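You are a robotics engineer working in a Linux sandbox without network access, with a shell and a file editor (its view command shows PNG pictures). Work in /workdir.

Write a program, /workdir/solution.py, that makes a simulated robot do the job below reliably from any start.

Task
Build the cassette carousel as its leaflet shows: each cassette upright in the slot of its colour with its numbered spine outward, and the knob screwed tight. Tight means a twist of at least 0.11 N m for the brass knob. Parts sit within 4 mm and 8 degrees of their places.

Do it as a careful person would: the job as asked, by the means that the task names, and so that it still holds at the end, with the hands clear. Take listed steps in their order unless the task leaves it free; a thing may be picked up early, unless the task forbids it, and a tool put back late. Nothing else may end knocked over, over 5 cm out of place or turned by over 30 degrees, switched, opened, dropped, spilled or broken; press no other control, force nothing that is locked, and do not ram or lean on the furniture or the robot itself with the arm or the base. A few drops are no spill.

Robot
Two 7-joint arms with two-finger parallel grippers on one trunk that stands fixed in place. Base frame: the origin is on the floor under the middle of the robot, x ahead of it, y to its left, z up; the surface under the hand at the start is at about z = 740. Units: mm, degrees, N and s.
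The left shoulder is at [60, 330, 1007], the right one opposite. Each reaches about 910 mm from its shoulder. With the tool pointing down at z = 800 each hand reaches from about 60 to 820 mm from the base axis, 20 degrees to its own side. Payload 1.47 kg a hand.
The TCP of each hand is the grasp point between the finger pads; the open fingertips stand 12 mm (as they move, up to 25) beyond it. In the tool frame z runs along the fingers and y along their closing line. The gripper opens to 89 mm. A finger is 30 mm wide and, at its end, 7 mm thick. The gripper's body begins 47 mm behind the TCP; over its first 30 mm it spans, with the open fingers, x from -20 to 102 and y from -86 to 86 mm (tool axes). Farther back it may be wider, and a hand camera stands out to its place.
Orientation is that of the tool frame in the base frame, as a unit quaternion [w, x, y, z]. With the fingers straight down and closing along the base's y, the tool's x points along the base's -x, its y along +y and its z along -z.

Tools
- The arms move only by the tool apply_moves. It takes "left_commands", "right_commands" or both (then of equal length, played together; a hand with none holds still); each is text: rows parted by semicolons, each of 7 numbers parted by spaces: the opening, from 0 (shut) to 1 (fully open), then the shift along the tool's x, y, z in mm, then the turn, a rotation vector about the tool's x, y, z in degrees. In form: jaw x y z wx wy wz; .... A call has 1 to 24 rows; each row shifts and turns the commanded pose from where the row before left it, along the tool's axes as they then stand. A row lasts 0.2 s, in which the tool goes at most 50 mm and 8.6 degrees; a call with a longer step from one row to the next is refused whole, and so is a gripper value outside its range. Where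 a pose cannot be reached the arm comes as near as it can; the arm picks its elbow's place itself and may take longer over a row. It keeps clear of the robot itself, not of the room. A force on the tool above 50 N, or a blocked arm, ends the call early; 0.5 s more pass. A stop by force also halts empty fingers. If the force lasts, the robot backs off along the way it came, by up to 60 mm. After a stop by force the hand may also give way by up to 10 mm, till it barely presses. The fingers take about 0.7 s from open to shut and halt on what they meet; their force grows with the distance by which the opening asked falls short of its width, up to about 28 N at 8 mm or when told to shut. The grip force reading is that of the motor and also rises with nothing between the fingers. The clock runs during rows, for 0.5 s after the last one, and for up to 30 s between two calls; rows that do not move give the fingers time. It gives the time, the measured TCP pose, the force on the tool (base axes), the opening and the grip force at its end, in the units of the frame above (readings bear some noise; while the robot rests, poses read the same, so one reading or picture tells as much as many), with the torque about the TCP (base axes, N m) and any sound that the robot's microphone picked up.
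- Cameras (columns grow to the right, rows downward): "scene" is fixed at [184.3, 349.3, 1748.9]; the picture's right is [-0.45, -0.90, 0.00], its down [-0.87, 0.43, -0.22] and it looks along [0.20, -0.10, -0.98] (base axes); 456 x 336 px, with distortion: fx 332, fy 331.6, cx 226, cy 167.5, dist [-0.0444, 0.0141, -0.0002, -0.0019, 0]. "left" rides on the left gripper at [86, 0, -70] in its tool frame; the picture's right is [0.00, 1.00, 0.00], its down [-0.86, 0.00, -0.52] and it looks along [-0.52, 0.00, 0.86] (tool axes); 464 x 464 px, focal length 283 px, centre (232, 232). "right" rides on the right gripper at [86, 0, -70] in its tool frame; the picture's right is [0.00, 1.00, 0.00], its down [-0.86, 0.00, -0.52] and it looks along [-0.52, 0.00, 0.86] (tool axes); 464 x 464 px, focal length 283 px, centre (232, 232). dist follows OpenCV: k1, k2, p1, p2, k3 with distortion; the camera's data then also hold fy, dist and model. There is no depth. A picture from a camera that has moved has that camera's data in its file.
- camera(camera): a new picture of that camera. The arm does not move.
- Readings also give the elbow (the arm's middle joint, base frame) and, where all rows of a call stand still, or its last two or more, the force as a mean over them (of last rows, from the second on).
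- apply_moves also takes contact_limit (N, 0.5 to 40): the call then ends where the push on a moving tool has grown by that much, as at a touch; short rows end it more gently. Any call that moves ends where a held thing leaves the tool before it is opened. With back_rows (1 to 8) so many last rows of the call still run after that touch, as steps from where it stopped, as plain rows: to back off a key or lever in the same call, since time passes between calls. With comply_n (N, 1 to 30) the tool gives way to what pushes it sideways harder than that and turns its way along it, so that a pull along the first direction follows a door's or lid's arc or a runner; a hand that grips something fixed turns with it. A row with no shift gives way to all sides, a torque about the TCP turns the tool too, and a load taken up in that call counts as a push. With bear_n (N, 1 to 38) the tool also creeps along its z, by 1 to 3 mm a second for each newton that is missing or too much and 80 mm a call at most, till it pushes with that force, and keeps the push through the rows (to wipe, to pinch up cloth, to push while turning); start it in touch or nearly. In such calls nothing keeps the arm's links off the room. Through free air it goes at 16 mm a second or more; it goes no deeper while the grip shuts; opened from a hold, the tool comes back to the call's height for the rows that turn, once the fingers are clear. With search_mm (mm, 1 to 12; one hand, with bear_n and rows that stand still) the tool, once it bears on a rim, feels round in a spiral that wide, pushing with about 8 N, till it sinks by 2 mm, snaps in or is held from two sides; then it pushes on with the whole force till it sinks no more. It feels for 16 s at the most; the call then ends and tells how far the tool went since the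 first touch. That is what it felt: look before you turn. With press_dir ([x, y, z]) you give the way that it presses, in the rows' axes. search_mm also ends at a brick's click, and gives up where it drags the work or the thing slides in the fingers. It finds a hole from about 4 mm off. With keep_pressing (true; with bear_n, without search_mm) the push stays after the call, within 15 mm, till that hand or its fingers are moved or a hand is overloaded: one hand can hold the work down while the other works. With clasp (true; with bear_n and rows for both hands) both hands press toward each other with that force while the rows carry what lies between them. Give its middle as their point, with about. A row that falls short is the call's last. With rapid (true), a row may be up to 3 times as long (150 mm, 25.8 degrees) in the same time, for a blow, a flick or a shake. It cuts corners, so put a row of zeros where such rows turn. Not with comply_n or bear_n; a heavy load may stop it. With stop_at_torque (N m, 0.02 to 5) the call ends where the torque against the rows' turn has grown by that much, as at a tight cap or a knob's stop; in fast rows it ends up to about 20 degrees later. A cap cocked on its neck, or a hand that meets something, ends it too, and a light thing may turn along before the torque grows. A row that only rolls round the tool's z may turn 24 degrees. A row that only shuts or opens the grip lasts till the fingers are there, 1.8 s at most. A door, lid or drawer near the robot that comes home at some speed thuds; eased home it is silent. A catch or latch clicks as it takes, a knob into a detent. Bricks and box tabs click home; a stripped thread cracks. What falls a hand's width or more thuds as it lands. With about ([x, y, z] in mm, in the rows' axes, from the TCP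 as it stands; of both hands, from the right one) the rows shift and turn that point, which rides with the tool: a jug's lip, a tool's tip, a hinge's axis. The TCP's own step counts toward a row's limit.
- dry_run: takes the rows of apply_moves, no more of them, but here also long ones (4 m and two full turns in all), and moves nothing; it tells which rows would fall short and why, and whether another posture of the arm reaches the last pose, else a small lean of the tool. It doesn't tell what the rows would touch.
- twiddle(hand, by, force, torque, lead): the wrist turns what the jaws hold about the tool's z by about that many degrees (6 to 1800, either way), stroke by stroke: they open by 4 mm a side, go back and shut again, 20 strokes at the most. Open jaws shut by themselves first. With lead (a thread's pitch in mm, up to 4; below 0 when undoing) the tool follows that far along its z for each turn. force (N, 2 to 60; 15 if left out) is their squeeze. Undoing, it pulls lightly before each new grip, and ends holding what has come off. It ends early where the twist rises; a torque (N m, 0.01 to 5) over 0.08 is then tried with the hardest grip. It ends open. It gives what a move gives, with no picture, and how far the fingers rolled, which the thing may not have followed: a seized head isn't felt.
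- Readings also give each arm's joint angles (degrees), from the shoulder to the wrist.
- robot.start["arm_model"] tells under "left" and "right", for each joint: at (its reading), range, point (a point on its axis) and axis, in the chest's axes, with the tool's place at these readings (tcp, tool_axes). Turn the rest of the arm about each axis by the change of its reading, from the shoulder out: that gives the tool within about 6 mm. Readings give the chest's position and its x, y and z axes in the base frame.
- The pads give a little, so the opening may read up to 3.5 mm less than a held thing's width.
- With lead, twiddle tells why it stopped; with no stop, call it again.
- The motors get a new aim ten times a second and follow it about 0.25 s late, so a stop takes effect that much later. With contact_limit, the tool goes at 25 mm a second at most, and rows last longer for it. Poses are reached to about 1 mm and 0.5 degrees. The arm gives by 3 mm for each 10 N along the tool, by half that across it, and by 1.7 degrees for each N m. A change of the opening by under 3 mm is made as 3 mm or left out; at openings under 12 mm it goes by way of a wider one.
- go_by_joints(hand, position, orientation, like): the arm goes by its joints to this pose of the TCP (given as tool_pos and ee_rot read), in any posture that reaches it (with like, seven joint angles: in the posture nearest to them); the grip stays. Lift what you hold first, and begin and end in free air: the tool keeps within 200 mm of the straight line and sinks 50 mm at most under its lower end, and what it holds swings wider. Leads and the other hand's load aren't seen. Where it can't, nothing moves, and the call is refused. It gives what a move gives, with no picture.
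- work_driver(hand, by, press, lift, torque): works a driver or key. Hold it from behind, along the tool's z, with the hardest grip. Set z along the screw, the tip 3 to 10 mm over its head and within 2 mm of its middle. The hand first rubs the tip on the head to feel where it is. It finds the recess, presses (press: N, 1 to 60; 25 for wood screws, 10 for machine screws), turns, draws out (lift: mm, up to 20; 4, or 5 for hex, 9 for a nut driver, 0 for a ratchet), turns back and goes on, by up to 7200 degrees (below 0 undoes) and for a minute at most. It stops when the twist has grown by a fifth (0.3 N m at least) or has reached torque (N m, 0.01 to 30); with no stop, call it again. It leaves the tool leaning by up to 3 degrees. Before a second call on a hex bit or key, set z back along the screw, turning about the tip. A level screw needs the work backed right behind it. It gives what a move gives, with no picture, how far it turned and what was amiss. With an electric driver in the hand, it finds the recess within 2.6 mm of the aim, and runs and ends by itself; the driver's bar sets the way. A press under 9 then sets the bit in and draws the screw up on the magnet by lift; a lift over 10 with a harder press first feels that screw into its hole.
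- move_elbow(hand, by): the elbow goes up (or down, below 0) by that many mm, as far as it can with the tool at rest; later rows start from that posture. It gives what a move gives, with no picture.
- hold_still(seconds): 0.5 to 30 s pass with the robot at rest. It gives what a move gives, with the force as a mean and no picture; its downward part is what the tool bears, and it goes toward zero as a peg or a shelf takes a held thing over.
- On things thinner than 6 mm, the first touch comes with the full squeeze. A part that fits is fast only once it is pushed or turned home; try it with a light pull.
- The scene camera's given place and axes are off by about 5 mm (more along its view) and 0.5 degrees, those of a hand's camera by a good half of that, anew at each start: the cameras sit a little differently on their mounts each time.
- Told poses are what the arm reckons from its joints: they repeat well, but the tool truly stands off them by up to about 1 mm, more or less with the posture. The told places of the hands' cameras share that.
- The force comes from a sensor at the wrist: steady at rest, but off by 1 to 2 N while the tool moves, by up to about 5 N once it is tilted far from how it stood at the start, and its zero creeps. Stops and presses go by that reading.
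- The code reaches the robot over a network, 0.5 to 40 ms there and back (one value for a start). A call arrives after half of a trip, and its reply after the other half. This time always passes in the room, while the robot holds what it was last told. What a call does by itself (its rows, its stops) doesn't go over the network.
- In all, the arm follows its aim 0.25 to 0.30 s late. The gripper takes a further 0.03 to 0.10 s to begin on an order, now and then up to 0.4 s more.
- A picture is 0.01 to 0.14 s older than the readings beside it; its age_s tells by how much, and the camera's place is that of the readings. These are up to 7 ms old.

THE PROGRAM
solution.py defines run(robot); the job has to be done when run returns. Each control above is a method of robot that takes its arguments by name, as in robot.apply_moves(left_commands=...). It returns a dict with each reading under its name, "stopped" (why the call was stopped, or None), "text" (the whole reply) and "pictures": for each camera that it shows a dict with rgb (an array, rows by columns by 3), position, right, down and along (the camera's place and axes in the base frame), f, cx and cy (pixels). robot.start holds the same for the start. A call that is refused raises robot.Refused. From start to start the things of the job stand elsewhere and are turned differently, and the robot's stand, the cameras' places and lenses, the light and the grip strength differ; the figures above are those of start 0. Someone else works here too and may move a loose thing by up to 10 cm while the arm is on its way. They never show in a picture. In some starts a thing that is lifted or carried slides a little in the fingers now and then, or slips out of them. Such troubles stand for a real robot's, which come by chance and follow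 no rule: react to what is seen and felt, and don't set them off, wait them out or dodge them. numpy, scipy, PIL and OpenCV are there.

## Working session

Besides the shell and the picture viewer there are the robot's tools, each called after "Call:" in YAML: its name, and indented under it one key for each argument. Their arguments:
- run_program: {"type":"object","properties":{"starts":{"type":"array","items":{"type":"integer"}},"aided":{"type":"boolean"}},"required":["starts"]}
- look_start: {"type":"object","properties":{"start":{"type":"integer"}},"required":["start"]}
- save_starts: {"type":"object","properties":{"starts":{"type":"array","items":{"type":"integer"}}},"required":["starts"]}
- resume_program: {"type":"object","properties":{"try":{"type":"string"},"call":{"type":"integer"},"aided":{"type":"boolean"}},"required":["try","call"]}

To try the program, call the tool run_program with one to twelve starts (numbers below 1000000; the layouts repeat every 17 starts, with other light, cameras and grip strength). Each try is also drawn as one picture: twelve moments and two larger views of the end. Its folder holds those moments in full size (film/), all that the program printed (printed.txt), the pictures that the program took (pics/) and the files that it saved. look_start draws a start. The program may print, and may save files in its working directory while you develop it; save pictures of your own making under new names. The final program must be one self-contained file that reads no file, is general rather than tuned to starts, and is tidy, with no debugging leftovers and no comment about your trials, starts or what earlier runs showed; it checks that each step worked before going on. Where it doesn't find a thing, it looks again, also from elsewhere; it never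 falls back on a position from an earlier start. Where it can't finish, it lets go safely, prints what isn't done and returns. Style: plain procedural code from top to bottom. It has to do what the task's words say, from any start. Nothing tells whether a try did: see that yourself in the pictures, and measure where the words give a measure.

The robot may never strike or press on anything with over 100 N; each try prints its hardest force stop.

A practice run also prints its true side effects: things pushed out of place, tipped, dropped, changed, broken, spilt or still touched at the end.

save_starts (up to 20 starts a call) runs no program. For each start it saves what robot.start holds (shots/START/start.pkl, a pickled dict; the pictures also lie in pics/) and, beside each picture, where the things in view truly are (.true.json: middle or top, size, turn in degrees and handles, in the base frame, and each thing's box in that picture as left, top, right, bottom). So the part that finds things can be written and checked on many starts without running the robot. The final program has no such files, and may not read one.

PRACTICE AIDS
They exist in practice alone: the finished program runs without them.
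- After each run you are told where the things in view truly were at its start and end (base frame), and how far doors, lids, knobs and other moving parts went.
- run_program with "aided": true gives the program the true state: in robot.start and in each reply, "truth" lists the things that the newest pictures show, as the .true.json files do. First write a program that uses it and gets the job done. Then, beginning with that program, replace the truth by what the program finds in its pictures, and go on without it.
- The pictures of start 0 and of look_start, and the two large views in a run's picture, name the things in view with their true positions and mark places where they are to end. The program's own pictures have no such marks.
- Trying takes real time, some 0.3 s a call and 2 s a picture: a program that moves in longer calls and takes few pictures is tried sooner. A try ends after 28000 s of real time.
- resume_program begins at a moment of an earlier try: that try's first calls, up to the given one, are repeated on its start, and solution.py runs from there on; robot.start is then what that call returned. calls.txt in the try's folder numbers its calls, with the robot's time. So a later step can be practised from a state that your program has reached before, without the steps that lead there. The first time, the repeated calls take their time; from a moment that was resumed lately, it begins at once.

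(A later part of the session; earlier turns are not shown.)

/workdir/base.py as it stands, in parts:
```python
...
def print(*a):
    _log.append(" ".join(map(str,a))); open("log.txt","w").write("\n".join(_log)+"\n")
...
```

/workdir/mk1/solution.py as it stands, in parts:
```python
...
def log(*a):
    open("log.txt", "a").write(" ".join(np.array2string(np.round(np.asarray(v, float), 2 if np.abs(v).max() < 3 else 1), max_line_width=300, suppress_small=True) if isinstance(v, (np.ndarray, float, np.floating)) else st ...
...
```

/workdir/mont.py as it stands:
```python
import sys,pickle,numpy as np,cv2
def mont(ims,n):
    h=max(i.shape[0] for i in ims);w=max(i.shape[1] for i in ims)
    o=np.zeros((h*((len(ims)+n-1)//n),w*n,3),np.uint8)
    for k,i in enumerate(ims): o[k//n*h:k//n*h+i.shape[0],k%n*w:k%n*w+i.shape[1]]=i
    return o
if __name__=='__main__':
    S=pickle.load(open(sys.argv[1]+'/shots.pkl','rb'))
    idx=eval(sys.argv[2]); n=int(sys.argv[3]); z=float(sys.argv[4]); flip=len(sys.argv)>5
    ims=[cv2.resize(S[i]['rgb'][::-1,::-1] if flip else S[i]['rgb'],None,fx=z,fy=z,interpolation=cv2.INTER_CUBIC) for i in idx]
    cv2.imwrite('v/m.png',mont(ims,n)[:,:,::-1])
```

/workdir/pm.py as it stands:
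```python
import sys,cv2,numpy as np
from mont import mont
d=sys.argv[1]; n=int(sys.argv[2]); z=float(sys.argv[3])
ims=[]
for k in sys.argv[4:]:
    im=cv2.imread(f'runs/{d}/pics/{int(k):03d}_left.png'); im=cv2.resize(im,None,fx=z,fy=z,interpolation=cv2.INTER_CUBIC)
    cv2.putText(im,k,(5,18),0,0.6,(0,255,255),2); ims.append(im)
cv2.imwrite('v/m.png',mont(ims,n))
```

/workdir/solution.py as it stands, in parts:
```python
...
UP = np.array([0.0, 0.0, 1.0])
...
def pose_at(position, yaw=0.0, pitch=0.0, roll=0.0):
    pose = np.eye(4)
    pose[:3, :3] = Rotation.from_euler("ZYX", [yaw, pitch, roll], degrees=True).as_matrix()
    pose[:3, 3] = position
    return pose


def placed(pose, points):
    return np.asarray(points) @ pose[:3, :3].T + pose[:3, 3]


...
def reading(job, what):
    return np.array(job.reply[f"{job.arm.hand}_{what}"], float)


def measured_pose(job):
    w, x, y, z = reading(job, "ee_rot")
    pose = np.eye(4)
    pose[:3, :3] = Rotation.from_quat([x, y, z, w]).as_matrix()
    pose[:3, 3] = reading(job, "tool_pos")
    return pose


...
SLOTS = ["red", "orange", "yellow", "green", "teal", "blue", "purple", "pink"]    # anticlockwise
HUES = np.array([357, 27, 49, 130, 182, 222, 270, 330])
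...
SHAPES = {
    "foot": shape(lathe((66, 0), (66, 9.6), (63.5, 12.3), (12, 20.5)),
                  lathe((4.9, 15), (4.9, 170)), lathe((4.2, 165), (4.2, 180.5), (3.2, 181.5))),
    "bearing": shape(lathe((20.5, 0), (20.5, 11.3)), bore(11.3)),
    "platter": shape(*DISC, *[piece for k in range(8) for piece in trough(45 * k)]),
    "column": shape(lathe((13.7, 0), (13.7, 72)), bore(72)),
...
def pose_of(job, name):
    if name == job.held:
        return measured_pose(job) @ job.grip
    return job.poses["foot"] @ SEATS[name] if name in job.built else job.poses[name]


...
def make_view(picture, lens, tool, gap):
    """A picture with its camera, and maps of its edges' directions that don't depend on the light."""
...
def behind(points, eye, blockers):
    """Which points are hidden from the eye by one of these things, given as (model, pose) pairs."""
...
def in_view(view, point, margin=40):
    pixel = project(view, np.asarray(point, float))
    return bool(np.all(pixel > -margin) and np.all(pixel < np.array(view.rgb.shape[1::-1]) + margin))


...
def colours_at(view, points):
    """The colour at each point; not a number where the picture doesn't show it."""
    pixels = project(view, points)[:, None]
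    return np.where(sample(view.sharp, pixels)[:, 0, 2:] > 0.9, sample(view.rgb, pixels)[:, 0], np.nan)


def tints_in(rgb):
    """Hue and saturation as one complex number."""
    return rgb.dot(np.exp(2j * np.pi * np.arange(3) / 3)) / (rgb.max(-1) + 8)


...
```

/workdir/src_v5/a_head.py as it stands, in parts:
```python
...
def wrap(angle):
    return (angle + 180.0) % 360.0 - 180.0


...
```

```bash
cd /workdir && sed -n 1,110p src/d_vision.py; cat src/dev_log.py; cat st.sh; cat lg.sh
```

```text
# ---------------------------------------------------------------- pictures

def corrected(view, lens):
    """The camera's true axes (as rows) and place, given how it sits off its told mount."""
    axes = Rotation.from_rotvec(lens[3:], degrees=True).as_matrix().T @ view.told_axes
    return axes, view.told_position + lens[:3] @ view.told_axes


def project(view, points):
    seen = (points - view.position.astype(points.dtype)) @ view.axes.T.astype(points.dtype)
    return seen[..., :2] * (view.focal / np.maximum(seen[..., 2:], 1)) + view.centre.astype(points.dtype)


def sample(image, pixels):
    flat = pixels.reshape(-1, pixels.shape[-2], 2).astype(np.float32)
    values = [cv2.remap(image, flat[k:k + 30000], None, cv2.INTER_LINEAR) for k in range(0, len(flat), 30000)]
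    return np.concatenate(values).reshape(*pixels.shape[:-1], -1)


def clear_of_fingers(view, tool, gap):
    """A mask of the pixels that the hand's own fingers and body leave free."""
    mask = np.ones(view.rgb.shape[:2], np.uint8)
    tip, inner = fingertip(gap), gap / 2
    parts = [[(x, y, -44) for x in (-30, 24) for y in (-55, 55)] + [(x, y, -68) for x in (-30, 24) for y in (-55, 55)]]
    for side in (-1, 1):
        parts.append([(x, side * (inner + y), tip + z) for x in (-16, 16)
                      for y, z in ((-0.5, 1), (8, 1), (13, -14), (13, -42), (-0.5, -42))])
        parts.append([(x, side * (inner + y), z) for x in (-14, 14)
                      for y, z in ((0, tip - 38), (16, tip - 36), (44, -50), (44, -64), (-inner + 4, -56))])
    for corners in parts:
        pixels = project(view, placed(tool, np.array(corners, float)))
        cv2.fillConvexPoly(mask, cv2.convexHull(pixels.round().astype(np.int32)), 0)
    return cv2.erode(mask, np.ones((5, 5), np.uint8), borderValue=0).astype(np.float32)


def make_view(picture, lens, tool, gap):
    """A picture with its camera, and maps of its edges' directions that don't depend on the light."""
    view = SimpleNamespace(
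        told_axes=np.array([picture["right"], picture["down"], picture["along"]]),
        told_position=np.array(picture["position"]), focal=float(picture["f"]),
        centre=np.array([picture["cx"] - 0.5, picture["cy"] - 0.5]), tool=tool,
        rgb=cv2.GaussianBlur(picture["rgb"].astype(np.float32), (0, 0), 0.7))
    view.axes, view.position = corrected(view, lens)
    free = clear_of_fingers(view, tool, gap)
    slope = (cv2.Scharr(view.rgb, -1, 1, 0) + 1j * cv2.Scharr(view.rgb, -1, 0, 1)) / 32
    doubled = np.sum(slope ** 2, -1)
    energy = np.abs(doubled).astype(np.float32)
    floor = (1.5 + 0.02 * view.rgb.mean(-1)) ** 2
    around = cv2.GaussianBlur(energy, (0, 0), 3.0) + floor
    doubled = doubled / np.sqrt((energy + floor) * around) * free
    view.sharp = np.dstack([doubled.real, doubled.imag, free]).astype(np.float32)
    view.soft = cv2.GaussianBlur(view.sharp, (0, 0), 1.6) * np.float32([1.6, 1.6, 1])
    return view


def look(job):
    send(job, [[0] * 6])
    picture = job.robot.camera(camera=job.arm.hand)["pictures"][job.arm.hand]
    keep(job, picture)
    return make_view(picture, job.lens, measured_pose(job), float(reading(job, "finger_gap")))


def hidden(points, eye, pieces):
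    """Which points have one of these pieces between them and the eye."""
    out = np.zeros(len(points), bool)
    for piece in pieces:
        depth = points @ piece.planes[:, :3].T + piece.planes[:, 3] + 0.02
        climb = (eye - points) @ piece.planes[:, :3].T
        crossing = -depth / np.where(np.abs(climb) < 1e-9, 1e-9, climb)
        enters = np.where(climb < 0, crossing, 0).max(1)
        leaves = np.where(climb >= 0, crossing, 1).min(1)
        out |= np.maximum(enters, 0) < leaves
    return out


def behind(points, eye, blockers):
    """Which points are hidden from the eye by one of these things, given as (model, pose) pairs."""
    out = np.zeros(len(points), bool)
    for model, pose in blockers:
        back = np.linalg.inv(pose)
        out[~out] = hidden(placed(back, points[~out]), placed(back, eye), model.pieces)
    return out


def outline(model, pose, view, blockers=()):
    """The model's visible edge points, each with its doubled direction in the picture and its weight."""
    eye = placed(np.linalg.inv(pose), view.position)
    points, tangents, first, second = model.edges.transpose(1, 0, 2)
    facing = [np.sum(normals * (eye - points), -1) > 0 for normals in (first, second)]
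    rim = facing[0] != facing[1]
    keep = np.flatnonzero(rim | (facing[0] & (np.sum(first * second, -1) < 0.3)))
    keep = keep[~behind(placed(pose, points[keep]), view.position, [(model, pose), *blockers])]
    world = placed(pose, points[keep])
    stretch = project(view, placed(pose, points[keep] + tangents[keep])) - project(view, world)
    normal = stretch[:, 1] - 1j * stretch[:, 0]
    weight = np.minimum(np.abs(normal), 12) * np.where(rim[keep], 1.0, 0.5)
    doubled = np.exp(2j * np.angle(normal)) * weight
    return world.astype(np.float32), np.column_stack([doubled.real, doubled.imag, weight]).astype(np.float32)


def match(view, edge_map, points, weights):
    """For each set of outline points: the edge evidence found, and the length of outline in view."""
    if not len(weights):
        return np.zeros((2, len(points)))
    found = np.einsum("knc,nc->ck", sample(edge_map, project(view, points)), weights)
    return np.array([found[0] + found[1], found[2]])


def in_view(view, point, margin=40):


import pickle, time
print = lambda *a: None
_t0 = time.time()
def log(*a):
    open("log.txt", "a").write(" ".join(np.array2string(np.round(np.asarray(v, float), 2 if np.abs(v).max(initial=0) < 3 else 1), max_line_width=300, suppress_small=True) if isinstance(v, (np.ndarray, float, np.floating)) else str(v) for v in a) + "\n")
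_n = [0, 0]
def _things(reply):
    t = reply.get('truth'); return t['things'] if isinstance(t, dict) else t
def _short(n): return n.replace('carousel ', '').replace('brass ', '').split()[0]
_cam = {}
def keep(job, picture):
    p = dict(picture); rgb = p.pop('rgb')
    p['png'] = cv2.imencode('.png', rgb)[1].tobytes(); p['tag'] = ''; p['cam'] = job.arm.hand
    p['read'] = {k: v for k, v in job.reply.items() if k not in ('pictures', 'text', 'truth', 'arm_model')}
    p['truth'] = _things(_cam['last']); p['job'] = {k: getattr(job, k) for k in ('lens', 'poses', 'built', 'lost', 'fixtures', 'held', 'width', 'grip', 'table_tint', 'table_edge')}
    pickle.dump(p, open('p%03d.pkl' % _n[0], 'wb'))
    tr = [f"{_short(a['name'])} {a['centre']} y{a['yaw']} t{a['tilt']} z{a['foot_top_z']}" for a in p['truth'] or [] if _short(a['name']) in ((job.held, *job.lost) if job.held or job.lost else ())]
    log('  pic', _n[0], 'call', _n[1], *tr); _n[0] += 1; _n[1] += 1
def trace(job, control, arguments):
    _n[1] += 1
    r = job.reply
    if r['stopped']: log('    !', control, 'call', _n[1], r['stopped'].split('):')[-1][:45], reading(job, 'wrist_force'))
    for line in r['text'].splitlines():
        if 'sound' in line.lower() or 'microphone' in line.lower(): log('    SOUND', line[:150])
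    if r['stopped'] and 'left the tool' in r['stopped']: open('texts.txt', 'a').write(r['text'] + '\n\n')
    open('trace.txt', 'a').write(f"{_n[1]} {r['time']} {time.time() - _t0:.0f} {control} {reading(job, 'tool_pos')} {reading(job, 'wrist_force')} gap {reading(job, 'finger_gap')} J {reading(job, 'joint angles')}\n")
_run = run
def run(robot):
    camera = robot.camera
    def spy(**k):
        _cam['last'] = camera(**k); return _cam['last']
    class R:
        Refused = robot.Refused; start = robot.start; camera = staticmethod(spy)
        def __getattr__(s, n): return getattr(robot, n)
    try: _run(R())
    except Exception:
        import traceback; log(traceback.format_exc()); print(traceback.format_exc()[-600:])
#!/bin/bash
for d in /workdir/runs/$1_start*; do echo "--- $(basename $d) $(tail -1 $d/trace.txt | cut -d' ' -f1-3)"; grep -E "TROUBLE|DROP|STOPPED|seek|Traceback|Error|DONE|NOTE" $d/log.txt | grep -v released | cut -c1-200; grep -E "^  grip" $d/log.txt | awk '$4>1.25*$3+0.05 || $4<0.55' ; grep -E "relocate" $d/log.txt | awk '$3<0.65'; done
#!/bin/bash
# lg.sh RUN PATTERN N : the log from the first match on, without travel lines and repeated picture lines
awk -v p="$2" '$0~p{f=1} f' runs/$1/log.txt | grep -vE "^  travel|^  stock [a-z]+ [01]\.[6-9]|^  stock [a-z]+ 1|    sink|    skin" | awk '/^  pic/{k=$0; sub(/^  pic [0-9]+ call [0-9]+/,"",k); if(k==last) next; last=k} {print}' | head -${3:-40} | cut -c1-${4:-170}
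```

```bash
cd /workdir && ls runs/039_start107/pics/*left.png | xargs -n1 basename | sed 's/_left.png//' | tr '\n' ' '; sed -n 1,136p src/a_head.py; ls runs | tr '\n' ' '
```

```text
000 007 011 014 018 021 025 030 034 038 047 060 077 098 132 147 150 154 157 160 163 170 175 181 186 202 205 208 212 215 218 226 238 261 271 293 299 307 318 322 337 348 352 367 377 382 395 407 411 424 435 439 453 464 468 482 488 495 511 515 532 543 547 565 570 575 581 591 610 621 641 646 651 656 """Build the cassette carousel as its leaflet shows.

Order: bearing, platter and column onto the foot's spindle, the eight cassettes
into their slots, then the crown, and the knob screwed tight.

Units are mm, degrees and N, in the base frame. A thing's pose is a 4x4 matrix
with its origin in the middle of its underside. A hand's stance is
[x, y, z, heading, tilt, cant]: the heading is the way its camera side faces,
the tilt leans the fingers that way, and the cant is the slope of their closing line.
"""
from contextlib import suppress
from itertools import combinations, product
from types import SimpleNamespace

import cv2
import numpy as np
from scipy.optimize import linear_sum_assignment
from scipy.spatial import ConvexHull, KDTree
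from scipy.spatial.transform import Rotation

TABLE = 740.0
FULL_GAP = 89.0
UP = np.array([0.0, 0.0, 1.0])
ALL_ROUND = np.arange(0, 360, 10)
CAMERA = np.array([86.0, 0.0, -70.0])              # in the tool frame
SIGHT = np.array([-0.516, 0.0, 0.857])


class Trouble(Exception):
    """A step did not work; the message says what was seen or felt."""


class Refusal(Trouble):
    """The robot would not make a move."""


# ---------------------------------------------------------------- geometry

def unit(v):
    return v / np.maximum(np.linalg.norm(v, axis=-1, keepdims=True), 1e-9)


def wrap(angle):
    return (angle + 180.0) % 360.0 - 180.0


def azimuth(v):
    v = np.asarray(v)
    return np.degrees(np.arctan2(v[..., 1], v[..., 0]))


def level(angle):
    """The level unit vector with this azimuth."""
    a = np.radians(angle)
    return np.stack([np.cos(a), np.sin(a), np.zeros_like(a)], -1)


def pose_at(position, yaw=0.0, pitch=0.0, roll=0.0):
    pose = np.eye(4)
    pose[:3, :3] = Rotation.from_euler("ZYX", [yaw, pitch, roll], degrees=True).as_matrix()
    pose[:3, 3] = position
    return pose


def placed(pose, points):
    return np.asarray(points) @ pose[:3, :3].T + pose[:3, 3]


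def plumb(heading, cant):
    """The steepest way up between the fingers."""
    slope = np.radians(cant)[..., None]
    return UP * np.cos(slope) + level(heading + 90) * np.sin(slope)


def tool_axes(heading, tilt, cant=0.0):
    """The tool's axes as matrix columns, for one stance or many."""
    ahead, up, lean = level(heading), plumb(heading, cant), np.radians(tilt)[..., None]
    x = ahead * np.cos(lean) + up * np.sin(lean)
    z = ahead * np.sin(lean) - up * np.cos(lean)
    return np.stack([x, np.cross(z, x), z], -1)


def tool_pose(stance):
    pose = np.eye(4)
    pose[:3, :3] = tool_axes(*stance[3:])
    pose[:3, 3] = stance[:3]
    return pose


def stance_of(tcp, axes):
    return np.array([*tcp, azimuth(axes[:, 1]) + 90, *np.degrees([np.arctan2(axes[2, 0], -axes[2, 2]), np.arcsin(axes[2, 1])])])


def raised(stances, by):
    out = np.array(stances, float)
    out[..., :3] += by * plumb(out[..., 3], out[..., 5])
    return out


def stances_with(point, at, headings, tilts):
    """All stances of these headings and tilts that bring a point of the tool to a place."""
    heading, tilt = (g.ravel() for g in np.meshgrid(np.asarray(headings, float), np.asarray(tilts, float)))
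    return np.column_stack([at - tool_axes(heading, tilt) @ np.asarray(point, float), heading, tilt, 0 * tilt])


def swung(stances, axis, angle):
    """The stances turned about an upright axis."""
    out = np.array(stances, float)
    out[..., :3] = placed(pose_at(axis, angle), out[..., :3] - axis)
    out[..., 3] += angle
    return out


def apart(pose, other):
    return np.linalg.norm(pose[:3, 3] - other[:3, 3])


def lean_of(pose):
    return np.degrees(np.arccos(np.clip(pose[2, 2], -1, 1)))


def spun(pose, angle):
    """A pose turned about its own z."""
    return pose @ pose_at([0, 0, 0], angle)


def in_steps(stances, step, turn=8.0):
    """The way through these stances, cut into short steps; the first stance is left out."""
    out = []
    for a, b in zip(stances[:-1], stances[1:]):
        d = b - a
        d[3] = wrap(d[3])
        count = int(np.ceil(max(np.linalg.norm(d[:3]) / step, np.linalg.norm(d[3:]) / turn, 1)))
        out += [a + d * k / count for k in range(1, count + 1)]
    return np.array(out)

002_start1 003_start7 004_start7 005_start8 006_start7 007_start24 007_start7 008_start24 009_start24 010_start24 011_start24 012_start24 013_start24 014_start24 015_start24 016_start0 016_start24 017_start24 018_start24 019_start24 020_start24 021_start0 021_start8 022_start7 022_start8 023_start7 024_start7 025_start7 026_start1 026_start2 026_start3 027_start10 027_start11 027_start12 027_start13 027_start14 027_start4 027_start5 027_start6 027_start8 027_start9 028_start3 028_start9 029_start15 029_start16 029_start17 029_start18 030_start1 030_start10 030_start12 030_start13 030_start14 030_start2 030_start4 030_start5 031_start19 031_start20 031_start21 031_start23 031_start25 031_start26 032_start19 033_start19 034_start25 035_start19 036_start22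 036_start27 036_start28 036_start29 036_start30 036_start31 037_start14 037_start27 037_start3 037_start30 037_start31 037_start7 038_start0 038_start11 038_start16 038_start2 038_start6 038_start9 039_start102 039_start103 039_start104 039_start105 039_start106 039_start107 
```

```bash
cd /workdir && python3 pm.py 039_start107 4 0.8 132 154 170 175 181 186 226 238
```

```text
(no output)
```

View /workdir/v/m.png

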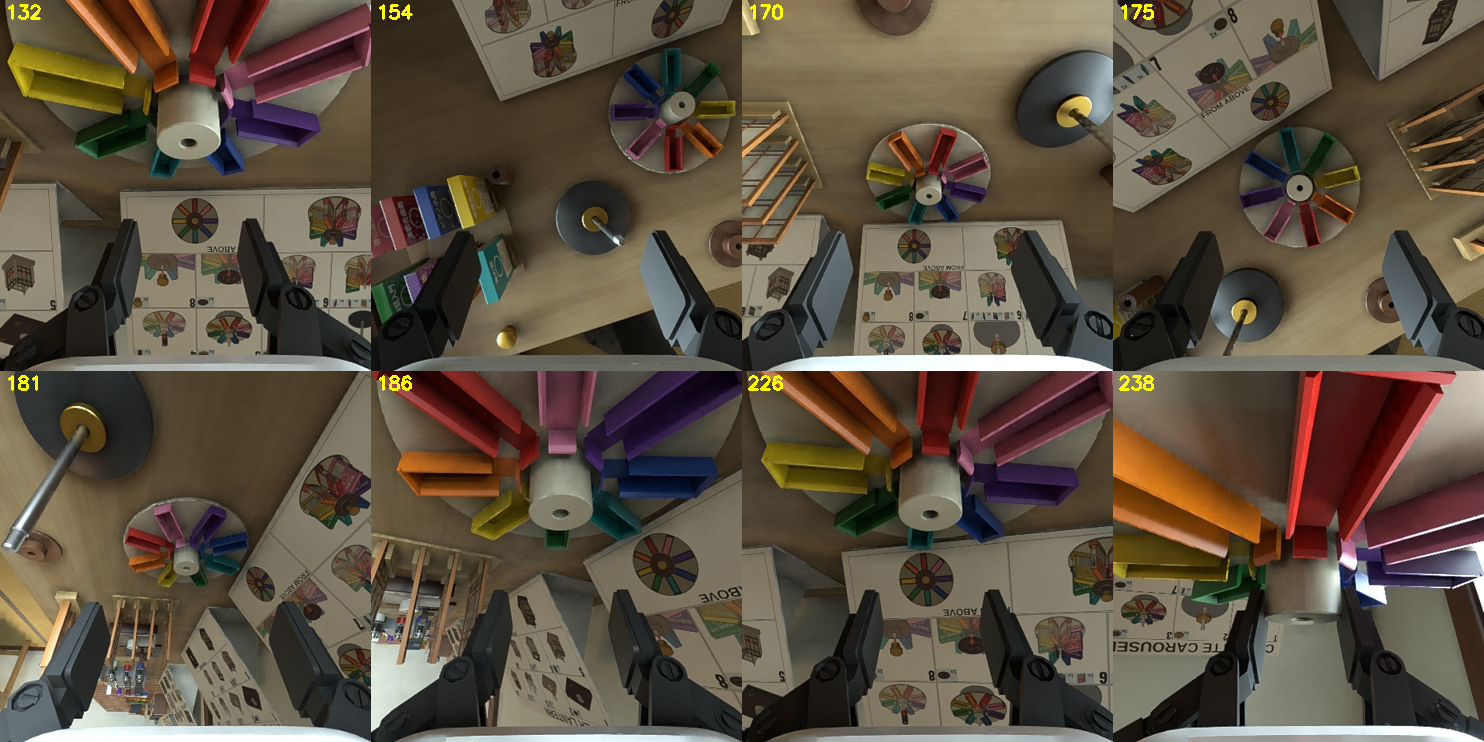

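```bash
cd /workdir && sed -n 1,132p src/c_shapes.py | sed -n 55,132p; cat src/b_arm.py | sed -n 60,172p
```

```text
HUES = np.array([357, 27, 49, 130, 182, 222, 270, 330])
BRASS, DARK_WOOD = (5, 0.48, 0.65), (-14, 0.3, 0.45)              # the hue less the table's, and the range of saturation
STUFF = {"bearing": BRASS, "knob": BRASS, "column": DARK_WOOD, "crown": DARK_WOOD}
CASSETTE = shape(block((-34.5, 34.5), (-8.3, 8.3), (0, 109)))                      # the spine faces +x
CASSETTE_TOP = shape(block((-34.5, 34.5), (-8.3, 8.3), (108.9, 109)))
RACK_PLACES = [(x, y, 4) for x in (-52, 52) for y in (-69, -23, 23, 69)]
RACK_TOPS = shape(*[block((x - 34.5, x + 34.5), (y - 8.3, y + 8.3), (z + 108.9, z + 109)) for x, y, z in RACK_PLACES])
RACK = shape(block((-95, 95), (-94, 94), (0, 4.5)),
             *[block((x - 30, x + 30), (y + 9.4 * side, y + 15.2 * side), (0, 17.5)) for x, y, _ in RACK_PLACES for side in (-1, 1)])
LEAFLET = shape(convex(np.array([[x, y, z] for y in (-210, 210) for x, z in ((0, 0), (193, 0), (186, 265))], float)))
SLOT = shape(block((27, 105), (-12, 12), (3, 21)))
DISC = [lathe((107.8, 0), (107.8, 5.3)), lathe((20.8, 1), (20.8, 46.3)), bore(46.3)]
SHAPES = {
    "foot": shape(lathe((66, 0), (66, 9.6), (63.5, 12.3), (12, 20.5)),
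                  lathe((4.9, 15), (4.9, 170)), lathe((4.2, 165), (4.2, 180.5), (3.2, 181.5))),
    "bearing": shape(lathe((20.5, 0), (20.5, 11.3)), bore(11.3)),
    "platter": shape(*DISC, *[piece for k in range(8) for piece in trough(45 * k)]),
    "column": shape(lathe((13.7, 0), (13.7, 72)), bore(72)),
    "crown": shape(lathe((41.8, 0), (41.8, 5.7)), lathe((19.8, 1), (19.8, 19.8)), bore(19.8)),
    "knob": shape(lathe((11.2, 0), (11.2, 16)), lathe((13.7, 13), (15.8, 16), (15.8, 25.8), (13.6, 29), (6.3, 31))),
    **{colour: CASSETTE for colour in SLOTS}}

# Where each part belongs on the carousel, whose x runs along the red slot.
SEATS = {
    **{name: pose_at([0, 0, z]) for name, z in
       (("foot", 0), ("bearing", 20.5), ("platter", 32), ("column", 77), ("crown", 149), ("knob", 170))},
    **{colour: pose_at(level(45 * k) * 66 + 37 * UP, 45 * k) for k, colour in enumerate(SLOTS)}}
ORDER = ["foot", "bearing", "platter", "column", "green", "yellow", "orange", "red",
         "pink", "purple", "blue", "teal", "crown", "knob"]
EITHER_WAY_UP = ("bearing", "column")
STUD_TOP, SHOULDER, SLOT_LIP = TABLE + 182, TABLE + 170, TABLE + 53
PITCH = 1.25                                                                       # of the stud's thread

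# How wide each part is where it's gripped, and how far above its underside the fingers end.
GRIPS = {"foot": (9.8, 153), "bearing": (41, 1.5), "platter": (41.6, 27.7), "column": (27.4, 50),
         "crown": (39.6, 7.5), "knob": (31.6, 10.5), **{colour: (16.6, 82) for colour in SLOTS}}


# Where else a part can be gripped: its width there, how far that stretches to each side of its axis, and up it.
WAISTS = {"bearing": [(41, 0, 2, 9)], "platter": [(41.6, 0, 29, 44)],
          "column": [(27.4, 0, 3, 69)], "crown": [(39.6, 0, 8, 18), (83.6, 0, 1, 5)], "knob": [(31.6, 0, 17, 25)],
          **{colour: [(16.6, 32, 3, 106), (69, 6, 3, 106)] for colour in SLOTS}}

# The leans with which a part can be let go on the table, and how far each leaves it from standing right.
RESTS = {"bearing": {0: 0, 180: 0, 30: 1}, "platter": {0: 0}, "column": {0: 0, 180: 0, 90: 6},
         "crown": {0: 0, 30: 1, 72: 2, 180: 8}, "knob": {0: 0, 12: 1, 90: 6}, **{colour: {0: 0, 90: 6} for colour in SLOTS}}


def cassette_skin():
    """Points on a cassette about its middle, their normals, and how each counts the three maps of colour_maps."""
    coloured, white, rows = (1, 0, -0.3), (-0.3, 0.6, -0.25), []
    for side in (-1, 1):
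        for x in (-32, -22, -11, 0, 11, 22, 32):
            rows += [[x, 8.3 * side, z, 0, side, 0, *(white if abs(x) < 28 and 6 < z < 52 else coloured)] for z in np.linspace(3, 106, 12)]
            rows += [[x, y, 54.5 + 54.5 * side, 0, 0, side, *coloured] for y in (-4, 4)]
    rows = np.float32(rows)
    return SimpleNamespace(points=rows[:, :3] - np.float32(54.5 * UP), normals=rows[:, 3:6], weights=rows[:, 6:] / 40)


SKIN = cassette_skin()


def shape_of(job, name):
    """A part's shape; the foot's takes in what has been put on its spindle."""
    if name != "foot":
        return SHAPES[name]
    return shape(*[moved_piece(piece, SEATS[part]) for part in ["foot", *job.built[1:]] if part not in SLOTS
                   for piece in SHAPES[part].pieces])


def middle_of(name, pose):
    return placed(pose, SHAPES[name].height / 2 * UP)


def pose_of(job, name):
    if name == job.held:
        return measured_pose(job) @ job.grip
    return job.poses["foot"] @ SEATS[name] if name in job.built else job.poses[name]
        step = np.linalg.solve(normal, slope @ error[..., None])[..., 0]
        joints += step / np.maximum(np.abs(step).max(1, keepdims=True) / 15, 1)
    room = np.min([*(joints - arm.limits[:, 0]).T - 8, *(arm.limits[:, 1] - joints).T - 8,
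                   joints[:, 3] - 42, np.abs(joints[:, 5]) - 12], axis=0)
    return joints, np.where(np.linalg.norm(miss, axis=1) < 2, room, -100)


def fingertip(gap):
    """How far the fingertips stand beyond the TCP at this opening."""
    return np.interp(gap, [0, 18, 40, 54, 67, 89], [25.0, 25.3, 24.2, 22.5, 19.6, 12.3])


def reading(job, what):
    return np.array(job.reply[f"{job.arm.hand}_{what}"], float)


def measured_pose(job):
    w, x, y, z = reading(job, "ee_rot")
    pose = np.eye(4)
    pose[:3, :3] = Rotation.from_quat([x, y, z, w]).as_matrix()
    pose[:3, 3] = reading(job, "tool_pos")
    return pose


def stance_now(job):
    pose = measured_pose(job)
    return stance_of(pose[:3, 3], pose[:3, :3])


def call(job, control, **arguments):
    """Use one of the robot's controls; gives the reason why it stopped early, or None."""
    try:
        job.reply = getattr(job.robot, control)(**arguments)
    except job.robot.Refused as refusal:
        raise Refusal(f"a move was refused: {refusal}") from None
    trace(job, control, arguments)
    if job.held and reading(job, "finger_gap") < job.width - 7:
        name, job.held = job.held, None
        job.poses[name] = measured_pose(job) @ job.grip
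        job.lost.add(name)
        raise Trouble(f"the {name} left the fingers")
    return job.reply["stopped"]


def send(job, rows, **options):
    """Play rows of shifts and turns in the tool's axes."""
    jaw = job.arm.gap / FULL_GAP
    for first in range(0, len(rows), 24):
        text = "; ".join(" ".join(f"{v:.3f}" for v in (jaw, *row)) for row in rows[first:first + 24])
        stopped = call(job, "apply_moves", **{job.arm.hand + "_commands": text}, **options)
        if stopped:
            return stopped
    return None


def shift(job, by, step, **options):
    """Shift the hand by so much in the base frame, in rows of this length."""
    count = max(int(np.ceil(np.linalg.norm(by) / step)), 1)
    return send(job, [[*np.asarray(by) @ measured_pose(job)[:3, :3] / count, 0, 0, 0]] * count, **options)


def follow(job, stances, step=30.0, **options):
    """Go through the stances in straight lines, from where the hand is measured to be."""
    rows, last = [], measured_pose(job)
    for stance in in_steps([stance_now(job), *stances], step, turn=7.0):
        pose = tool_pose(stance)
        change = np.linalg.inv(last) @ pose
        turn = Rotation.from_matrix(change[:3, :3]).as_rotvec(degrees=True)
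        parts = int(np.ceil(max(np.linalg.norm(turn), 1e-6) / 8.4))
        rows += [[*change[:3, 3] / parts, *turn / parts]] * parts
        last = pose
    return send(job, rows, **options)


def go(job, stance, step=30.0, **options):
    """Go straight to a stance through free air."""
    for _ in range(3):
        stopped = follow(job, [stance], step, **options)
        if stopped and "left the tool" in stopped:
            continue
        if stopped or apart(measured_pose(job), tool_pose(stance)) < 2.5:
            break
    if stopped or apart(measured_pose(job), tool_pose(stance)) > 8:
        raise Trouble("the hand met something on its way" if stopped else "the hand can't reach that far")


def along_joints(route, step):
    pairs = zip(route[:-1], route[1:])
    return np.vstack([np.linspace(a, b, int(np.abs((b - a) / [1, 1, 1, 1, 1.5, 1.5, 2]).max() / step) + 2)[1:] for a, b in pairs])


def swing(job, route):
    """Go through these postures by the joints. Where the robot refuses that, rows lead the tool the same way."""
    chain = links(job.arm, route)
    for k, joints in enumerate(route):
        x, y, z, w = Rotation.from_matrix(chain.tool[k]).as_quat().tolist()
        try:
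            stopped = call(job, "go_by_joints", hand=job.arm.hand, position=chain.tcp[k].tolist(),
                           orientation=[w, x, y, z], like=joints.tolist())
        except Refusal:
            rest = links(job.arm, along_joints([reading(job, "joint angles"), *route[k:]], 4.0))
            log("    NOTE by rows", reading(job, "joint angles"), route[-1])
            stopped = follow(job, list(map(stance_of, rest.tcp, rest.tool)))
            if not stopped:
                return
        if stopped:
            raise Trouble(f"the arm was stopped on its way: {stopped}")


def set_gap(job, gap):
    if gap != job.arm.gap:
        job.arm.gap = gap
        send(job, [[0] * 6])
```

```bash
cd /workdir && cat > t35.py <<'E'
import glob,pickle,sys,numpy as np,cv2
from types import SimpleNamespace
import solution as S
from solution import *
def load(f):
    p=pickle.load(open(f,'rb')); p['rgb']=cv2.imdecode(np.frombuffer(p['png'],np.uint8),1)
    job=SimpleNamespace(**p['job'],reply=p['read'],arm=SimpleNamespace(hand='left'))
    return p,job,make_view(p,job.lens,measured_pose(job),float(reading(job,'finger_gap')))
def agree(pose,views,lift,filled,blockers):
    patch=np.random.default_rng(0).uniform((50,-6,0),(95,6,0),(12,3))
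    pts=np.array([[placed(pose@pose_at((lift+z)*UP,45*k),patch) for k in range(8)] for z in (12,114)]).reshape(-1,3)
    rgb=np.ma.masked_invalid([np.where(behind(pts,v.position,blockers)[:,None],np.nan,colours_at(v,pts)) for v in views])
    t=tints_in(rgb); t=(np.ma.median(t.real,0)+1j*np.ma.median(t.imag,0)).filled(0).reshape(2,8,-1).mean(-1)
    return np.array([sum(np.real(t[int(c in filled)][(k+i)%8]*np.exp(-1j*np.radians(HUES[i]))) for i,c in enumerate(SLOTS)) for k in range(8)])
if __name__=='__main__':
  out=[]
  for f in sorted(glob.glob('runs/03[068]_*/p[0-9]*.pkl')):
    p=pickle.load(open(f,'rb'))
    if 'platter' not in p['job']['built'] or not p['truth']: continue
    p,job,v=load(f)
    pose=job.poses['foot']
    if not in_view(v,pose[:3,3]+40*UP,60): continue
    a=agree(pose,[v],32,job.built,[])
    b=agree(pose,[v],32,job.built,[(SHAPES[job.held],pose_of(job,job.held))] if job.held else [])
    out.append((a[0]-a[1:].max(),b[0]-b[1:].max(),a[0],f,job.held,len(job.built)))
  out.sort(key=lambda o:o[0]); print(len(out))
  for o in out[:25]: print(np.round(o[:3],2),*o[3:])
  print(np.percentile([o[0] for o in out],[1,5,25,50,75]))
  print('before first', np.percentile([o[0] for o in out if o[5]<=4],[0,1,5,25,50,75]))
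E
OMP_NUM_THREADS=1 python3 t35.py
```

```text
1422
[-7.1  -7.1  -2.84] runs/036_start28/p041.pkl None 3
[-6.59 -6.59 -2.75] runs/036_start28/p035.pkl None 3
[-6.07 -6.07 -2.96] runs/036_start28/p052.pkl None 3
[-5.98 -6.09 -2.44] runs/036_start28/p054.pkl column 3
[-5.97 -5.97 -2.29] runs/036_start28/p034.pkl None 3
[-5.67 -5.67 -2.7 ] runs/036_start28/p047.pkl None 3
[-5.36 -5.15 -2.16] runs/036_start28/p056.pkl green 4
[-4.15 -3.88 -1.61] runs/036_start28/p057.pkl green 4
[-4.13 -4.13 -1.45] runs/036_start28/p048.pkl None 3
[-3.75 -3.75 -1.84] runs/036_start28/p053.pkl None 3
[-3.36 -3.36 -1.06] runs/036_start28/p040.pkl None 3
[-3.17 -3.28 -1.13] runs/036_start28/p059.pkl yellow 5
[-2.95 -2.95 -1.33] runs/036_start28/p072.pkl None 7
[-2.64 -2.64 -0.84] runs/036_start28/p062.pkl None 6
[-2.62 -2.62 -0.51] runs/036_start28/p088.pkl None 9
[-2.62 -2.62 -0.87] runs/036_start28/p045.pkl None 3
[-2.46 -2.65 -0.71] runs/036_start28/p060.pkl yellow 5
[-2.38 -2.38 -0.72] runs/036_start28/p046.pkl None 3
[-2.36 -2.36 -0.62] runs/036_start28/p067.pkl None 7
[-2.35 -2.35 -0.61] runs/036_start28/p080.pkl None 7
[-2.32 -1.14 -0.56] runs/036_start28/p084.pkl crown 7
[-2.26 -1.15 -0.57] runs/036_start28/p083.pkl crown 7
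[-2.19 -2.19 -1.09] runs/036_start28/p038.pkl None 3
[-2.06 -2.06  0.22] runs/036_start28/p089.pkl None 9
[-2.04 -2.04 -0.55] runs/036_start28/p071.pkl None 7
[-2.61888553 -0.24675461  0.15461602  0.59765795  1.08676469]
before first [-7.09863407 -6.06643743 -3.24797169  0.22424571  0.55550257  0.83761014]
```

```bash
cd /workdir && sed -i "s#    p=pickle.load(open(f,'rb'))\n    if 'platter'##" t35.py && python3 - <<'E'
s=open('t35.py').read()
s=s.replace("if 'platter' not in p['job']['built'] or not p['truth']: continue","if 'platter' not in p['job']['built'] or not p['truth'] or '036_start28' in f: continue")
s+="""  for o in [o for o in out if o[5]<=4][:12]: print(np.round(o[:3],2),*o[3:])
  print('green held',np.sort([round(o[1],2) for o in out if o[4]=='green']))
"""
open('t35.py','w').write(s)
E
OMP_NUM_THREADS=1 python3 t35.py
```

```text
1378
[-1.03  0.61 -0.09] runs/038_start9/p063.pkl red 7
[-0.9  -0.58  0.53] runs/038_start11/p058.pkl yellow 5
[-0.65  0.07  0.68] runs/038_start16/p066.pkl green 4
[-0.61 -0.61  0.42] runs/038_start9/p047.pkl None 7
[-0.55 -0.55  0.  ] runs/038_start9/p038.pkl None 7
[-0.53 -0.53  0.06] runs/038_start0/p122.pkl None 10
[-0.5  -0.5  -0.02] runs/038_start2/p119.pkl None 6
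[-0.5  -0.5   0.35] runs/030_start1/p052.pkl None 6
[-0.46 -0.46  0.  ] runs/038_start11/p113.pkl None 9
[-0.44 -0.44  0.27] runs/030_start1/p059.pkl None 6
[-0.43 -0.43  0.11] runs/038_start2/p143.pkl None 9
[-0.42 -0.42  0.23] runs/038_start11/p133.pkl None 11
[-0.42 -0.42  0.  ] runs/038_start11/p073.pkl None 6
[-0.42 -0.42  0.83] runs/030_start1/p050.pkl None 6
[-0.42 -0.42  0.  ] runs/038_start2/p066.pkl None 6
[-0.41 -0.41  0.  ] runs/038_start2/p109.pkl None 6
[-0.41 -0.41  0.  ] runs/038_start16/p107.pkl None 7
[-0.4  -0.12 -0.05] runs/038_start0/p084.pkl pink 8
[-0.39 -0.39  0.  ] runs/038_start16/p194.pkl None 11
[-0.39 -0.39  0.  ] runs/038_start0/p130.pkl None 10
[-0.36 -0.36 -0.28] runs/038_start9/p119.pkl None 10
[-0.34 -0.34  0.15] runs/038_start6/p144.pkl None 10
[-0.34 -0.34  0.59] runs/038_start9/p061.pkl None 7
[-0.31 -0.31  0.58] runs/038_start6/p033.pkl None 6
[-0.3  -0.3   0.65] runs/038_start6/p069.pkl None 6
[-0.41836349 -0.10455136  0.21059766  0.61742892  1.10603354]
before first [-6.48052933e-01 -2.33749852e-01 -1.52483608e-04  3.29161457e-01
  5.87476592e-01  8.65340370e-01]
[-0.65  0.07  0.68] runs/038_start16/p066.pkl green 4
[-0.23 -0.23 -0.11] runs/038_start16/p043.pkl None 4
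[-0.23 -0.23  0.02] runs/030_start12/p044.pkl None 4
[-0.23 -0.23  0.02] runs/030_start12/p039.pkl None 4
[-0.13 -0.13  0.14] runs/038_start16/p036.pkl None 4
[-0.09 -0.09  0.02] runs/038_start16/p029.pkl None 4
[-0.04 -0.04  1.86] runs/030_start13/p026.pkl None 4
[-0.01 -0.01  0.12] runs/038_start2/p015.pkl None 3
[-0.   -0.    1.33] runs/038_start0/p039.pkl None 4
[-0.   -0.    0.03] runs/038_start0/p037.pkl None 4
[0. 0. 0.] runs/030_start12/p034.pkl None 4
[0. 0. 0.] runs/038_start11/p026.pkl None 4
green held [0.07 0.37 0.4  0.45 0.46 0.48 0.51 0.53 0.53 0.53 0.53 0.55 0.56 0.58
 0.59 0.59 0.6  0.61 0.68 0.7  0.7  0.74 0.74 0.76 0.76 0.77 0.78 0.79
 0.79 0.84 0.86 0.87 0.87 0.87 0.89 0.93]
```

```bash
cd /workdir && cat > t36.py <<'E'
from t35 import *
out=[]
for d in sorted(glob.glob('runs/03[0-8]_*')):
    try: L=open(d+'/log.txt').read().splitlines()
    except: continue
    pics=[]
    for l in L:
        if l.startswith('  pic'): pics.append(int(l.split()[1]))
        n=3 if l.startswith('  inspect foot') else 6 if l.startswith('  stock foot') else 0
        if n:
            try: r=[load(f'{d}/p{k:03d}.pkl') for k in pics[-n:]]
            except Exception as e: continue
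            job=r[-1][1]
            if 'platter' not in job.built: continue
            a=agree(job.poses['foot'],[x[2] for x in r],32,job.built,[])
            out.append((a[0]-a[1:].max(),a[0],d,pics[-1],n,len(job.built)))
out.sort()
for o in out[:22]: print(np.round(o[:2],2),*o[2:])
print(len(out))
E
OMP_NUM_THREADS=1 python3 t36.py
```

```text
Traceback (most recent call last):
  File "/workdir/t36.py", line 8, in <module>
    if l.startswith('  pic'): pics.append(int(l.split()[1]))
                                          ~~~^^^^^^^^^^^^^^
ValueError: invalid literal for int() with base 10: 'column'
```

```bash
cd /workdir && sed -i "s/startswith('  pic')/startswith('  pic ')/" t36.py && OMP_NUM_THREADS=1 python3 t36.py
```

```text
[-7.21 -2.98] runs/036_start28 38 6 3
[-2.56 -0.78] runs/036_start28 75 6 7
[-2.35 -0.68] runs/036_start28 68 3 7
[-2.33 -0.67] runs/036_start28 81 3 7
[-2.28 -0.5 ] runs/036_start28 89 3 9
[-1.46  3.07] runs/037_start3 33 6 3
[-1.33  2.69] runs/037_start14 31 6 3
[0.32 1.57] runs/031_start26 108 6 8
[0.37 3.49] runs/037_start14 98 6 8
[0.5  3.14] runs/037_start3 82 6 8
[0.53 3.54] runs/037_start3 72 6 8
[0.53 3.55] runs/037_start3 65 6 7
[0.54 3.25] runs/037_start14 77 6 8
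[0.55 3.58] runs/037_start3 109 6 8
[0.55 3.59] runs/037_start3 91 6 8
[0.59 3.21] runs/037_start14 131 6 8
[0.61 3.44] runs/037_start14 116 6 8
[0.61 3.47] runs/037_start14 62 6 8
[0.62 3.31] runs/037_start14 53 3 7
[0.62 3.34] runs/031_start26 123 6 10
[0.75 3.48] runs/037_start3 58 3 7
[0.82 3.07] runs/031_start25 38 6 5
161
```

```bash
cd /workdir && python3 - <<'E'
s=open('t35.py').read()
s=s.replace("""    return np.array([sum(np.real(t[int(c in filled)][(k+i)%8]*np.exp(-1j*np.radians(HUES[i]))) for i,c in enumerate(SLOTS)) for k in range(8)])""",
"""    seen=np.array([[t[int(c in filled)][(k+i)%8] for i,c in enumerate(SLOTS)] for k in range(8)])
    return np.sum(np.abs(seen)*np.exp(-(wrap(np.angle(seen,deg=True)-HUES)/25)**2),1)""")
open('t35.py','w').write(s)
E
OMP_NUM_THREADS=1 python3 t36.py; OMP_NUM_THREADS=1 python3 t35.py
```

```text
[-3.89  0.  ] runs/036_start28 38 6 3
[-3.62  0.78] runs/037_start3 33 6 3
[-3.24  0.65] runs/037_start14 31 6 3
[-0.09  1.65] runs/036_start28 75 6 7
[0.09 2.33] runs/037_start14 98 6 8
[0.09 2.08] runs/037_start14 53 3 7
[0.09 2.17] runs/037_start3 58 3 7
[0.24 2.29] runs/037_start14 62 6 8
[0.25 2.27] runs/037_start14 116 6 8
[0.3  2.07] runs/037_start14 77 6 8
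[0.3  1.81] runs/036_start28 81 3 7
[0.31 1.83] runs/036_start28 68 3 7
[0.32 2.04] runs/037_start14 131 6 8
[0.41 1.9 ] runs/036_start28 89 3 9
[0.44 1.19] runs/031_start26 108 6 8
[0.45 1.79] runs/037_start3 82 6 8
[0.55 2.37] runs/037_start3 65 6 7
[0.57 2.36] runs/037_start3 72 6 8
[0.58 2.41] runs/037_start3 91 6 8
[0.63 2.43] runs/037_start3 109 6 8
[1.12 2.24] runs/037_start3 130 6 8
[1.74 2.72] runs/031_start25 38 6 5
161
1378
[-0.6  -0.6   0.01] runs/038_start0/p122.pkl None 10
[-0.46 -0.46  0.  ] runs/038_start11/p113.pkl None 9
[-0.38 -0.38  0.  ] runs/038_start0/p130.pkl None 10
[-0.36 -0.36  0.19] runs/038_start0/p057.pkl None 6
[-0.29 -0.29  0.  ] runs/038_start2/p119.pkl None 6
[-0.25 -0.25  0.  ] runs/038_start2/p066.pkl None 6
[-0.25 -0.25  0.  ] runs/038_start11/p073.pkl None 6
[-0.25 -0.25  0.  ] runs/038_start16/p036.pkl None 4
[-0.25 -0.25  0.  ] runs/038_start2/p109.pkl None 6
[-0.2 -0.2  0. ] runs/038_start0/p128.pkl None 10
[-0.17 -0.17  0.14] runs/038_start6/p144.pkl None 10
[-0.15 -0.15  0.51] runs/038_start11/p055.pkl None 5
[-0.13 -0.13  0.  ] runs/038_start9/p038.pkl None 7
[-0.13 -0.13  0.  ] runs/038_start16/p132.pkl None 10
[-0.13 -0.13  0.69] runs/030_start4/p066.pkl None 10
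[-0.13 -0.13  0.11] runs/038_start2/p143.pkl None 9
[-0.13 -0.13  0.16] runs/030_start1/p059.pkl None 6
[-0.12 -0.12  0.  ] runs/038_start16/p043.pkl None 4
[-0.12 -0.12  0.03] runs/038_start2/p130.pkl None 8
[-0.11 -0.11  0.  ] runs/038_start16/p082.pkl None 7
[-0.11 -0.11  0.  ] runs/038_start11/p068.pkl None 6
[-0.11 -0.11  0.  ] runs/038_start6/p076.pkl None 7
[-0.09 -0.09  0.05] runs/030_start2/p015.pkl None 3
[-0.09 -0.09  0.05] runs/038_start2/p015.pkl None 3
[-0.07 -0.07  0.  ] runs/038_start6/p107.pkl None 9
[-1.33141365e-01 -1.47539771e-07  6.57300595e-01  1.54947825e+00
  2.36238217e+00]
before first [-0.2499124  -0.09505573  0.          1.01853558  1.78050485  2.48975646]
[-0.25 -0.25  0.  ] runs/038_start16/p036.pkl None 4
[-0.12 -0.12  0.  ] runs/038_start16/p043.pkl None 4
[-0.09 -0.09  0.05] runs/030_start2/p015.pkl None 3
[-0.09 -0.09  0.05] runs/038_start2/p015.pkl None 3
[-0.   -0.    0.02] runs/038_start0/p037.pkl None 4
[0. 0. 0.] runs/030_start12/p034.pkl None 4
[0. 0. 0.] runs/038_start11/p026.pkl None 4
[0. 0. 0.] runs/038_start16/p037.pkl None 4
[0. 0. 0.] runs/038_start16/p040.pkl None 4
[0. 0. 0.] runs/038_start16/p046.pkl None 4
[0. 0. 0.] runs/038_start16/p049.pkl None 4
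[0. 0. 0.] runs/038_start16/p055.pkl None 4
green held [1.06 1.43 1.45 1.48 1.6  1.7  1.7  1.8  1.89 1.92 1.92 1.99 2.   2.01
 2.04 2.06 2.07 2.1  2.13 2.13 2.25 2.29 2.3  2.36 2.37 2.51 2.58 2.58
 2.63 2.69 2.7  2.74 2.76 2.84 2.85 3.07]
```

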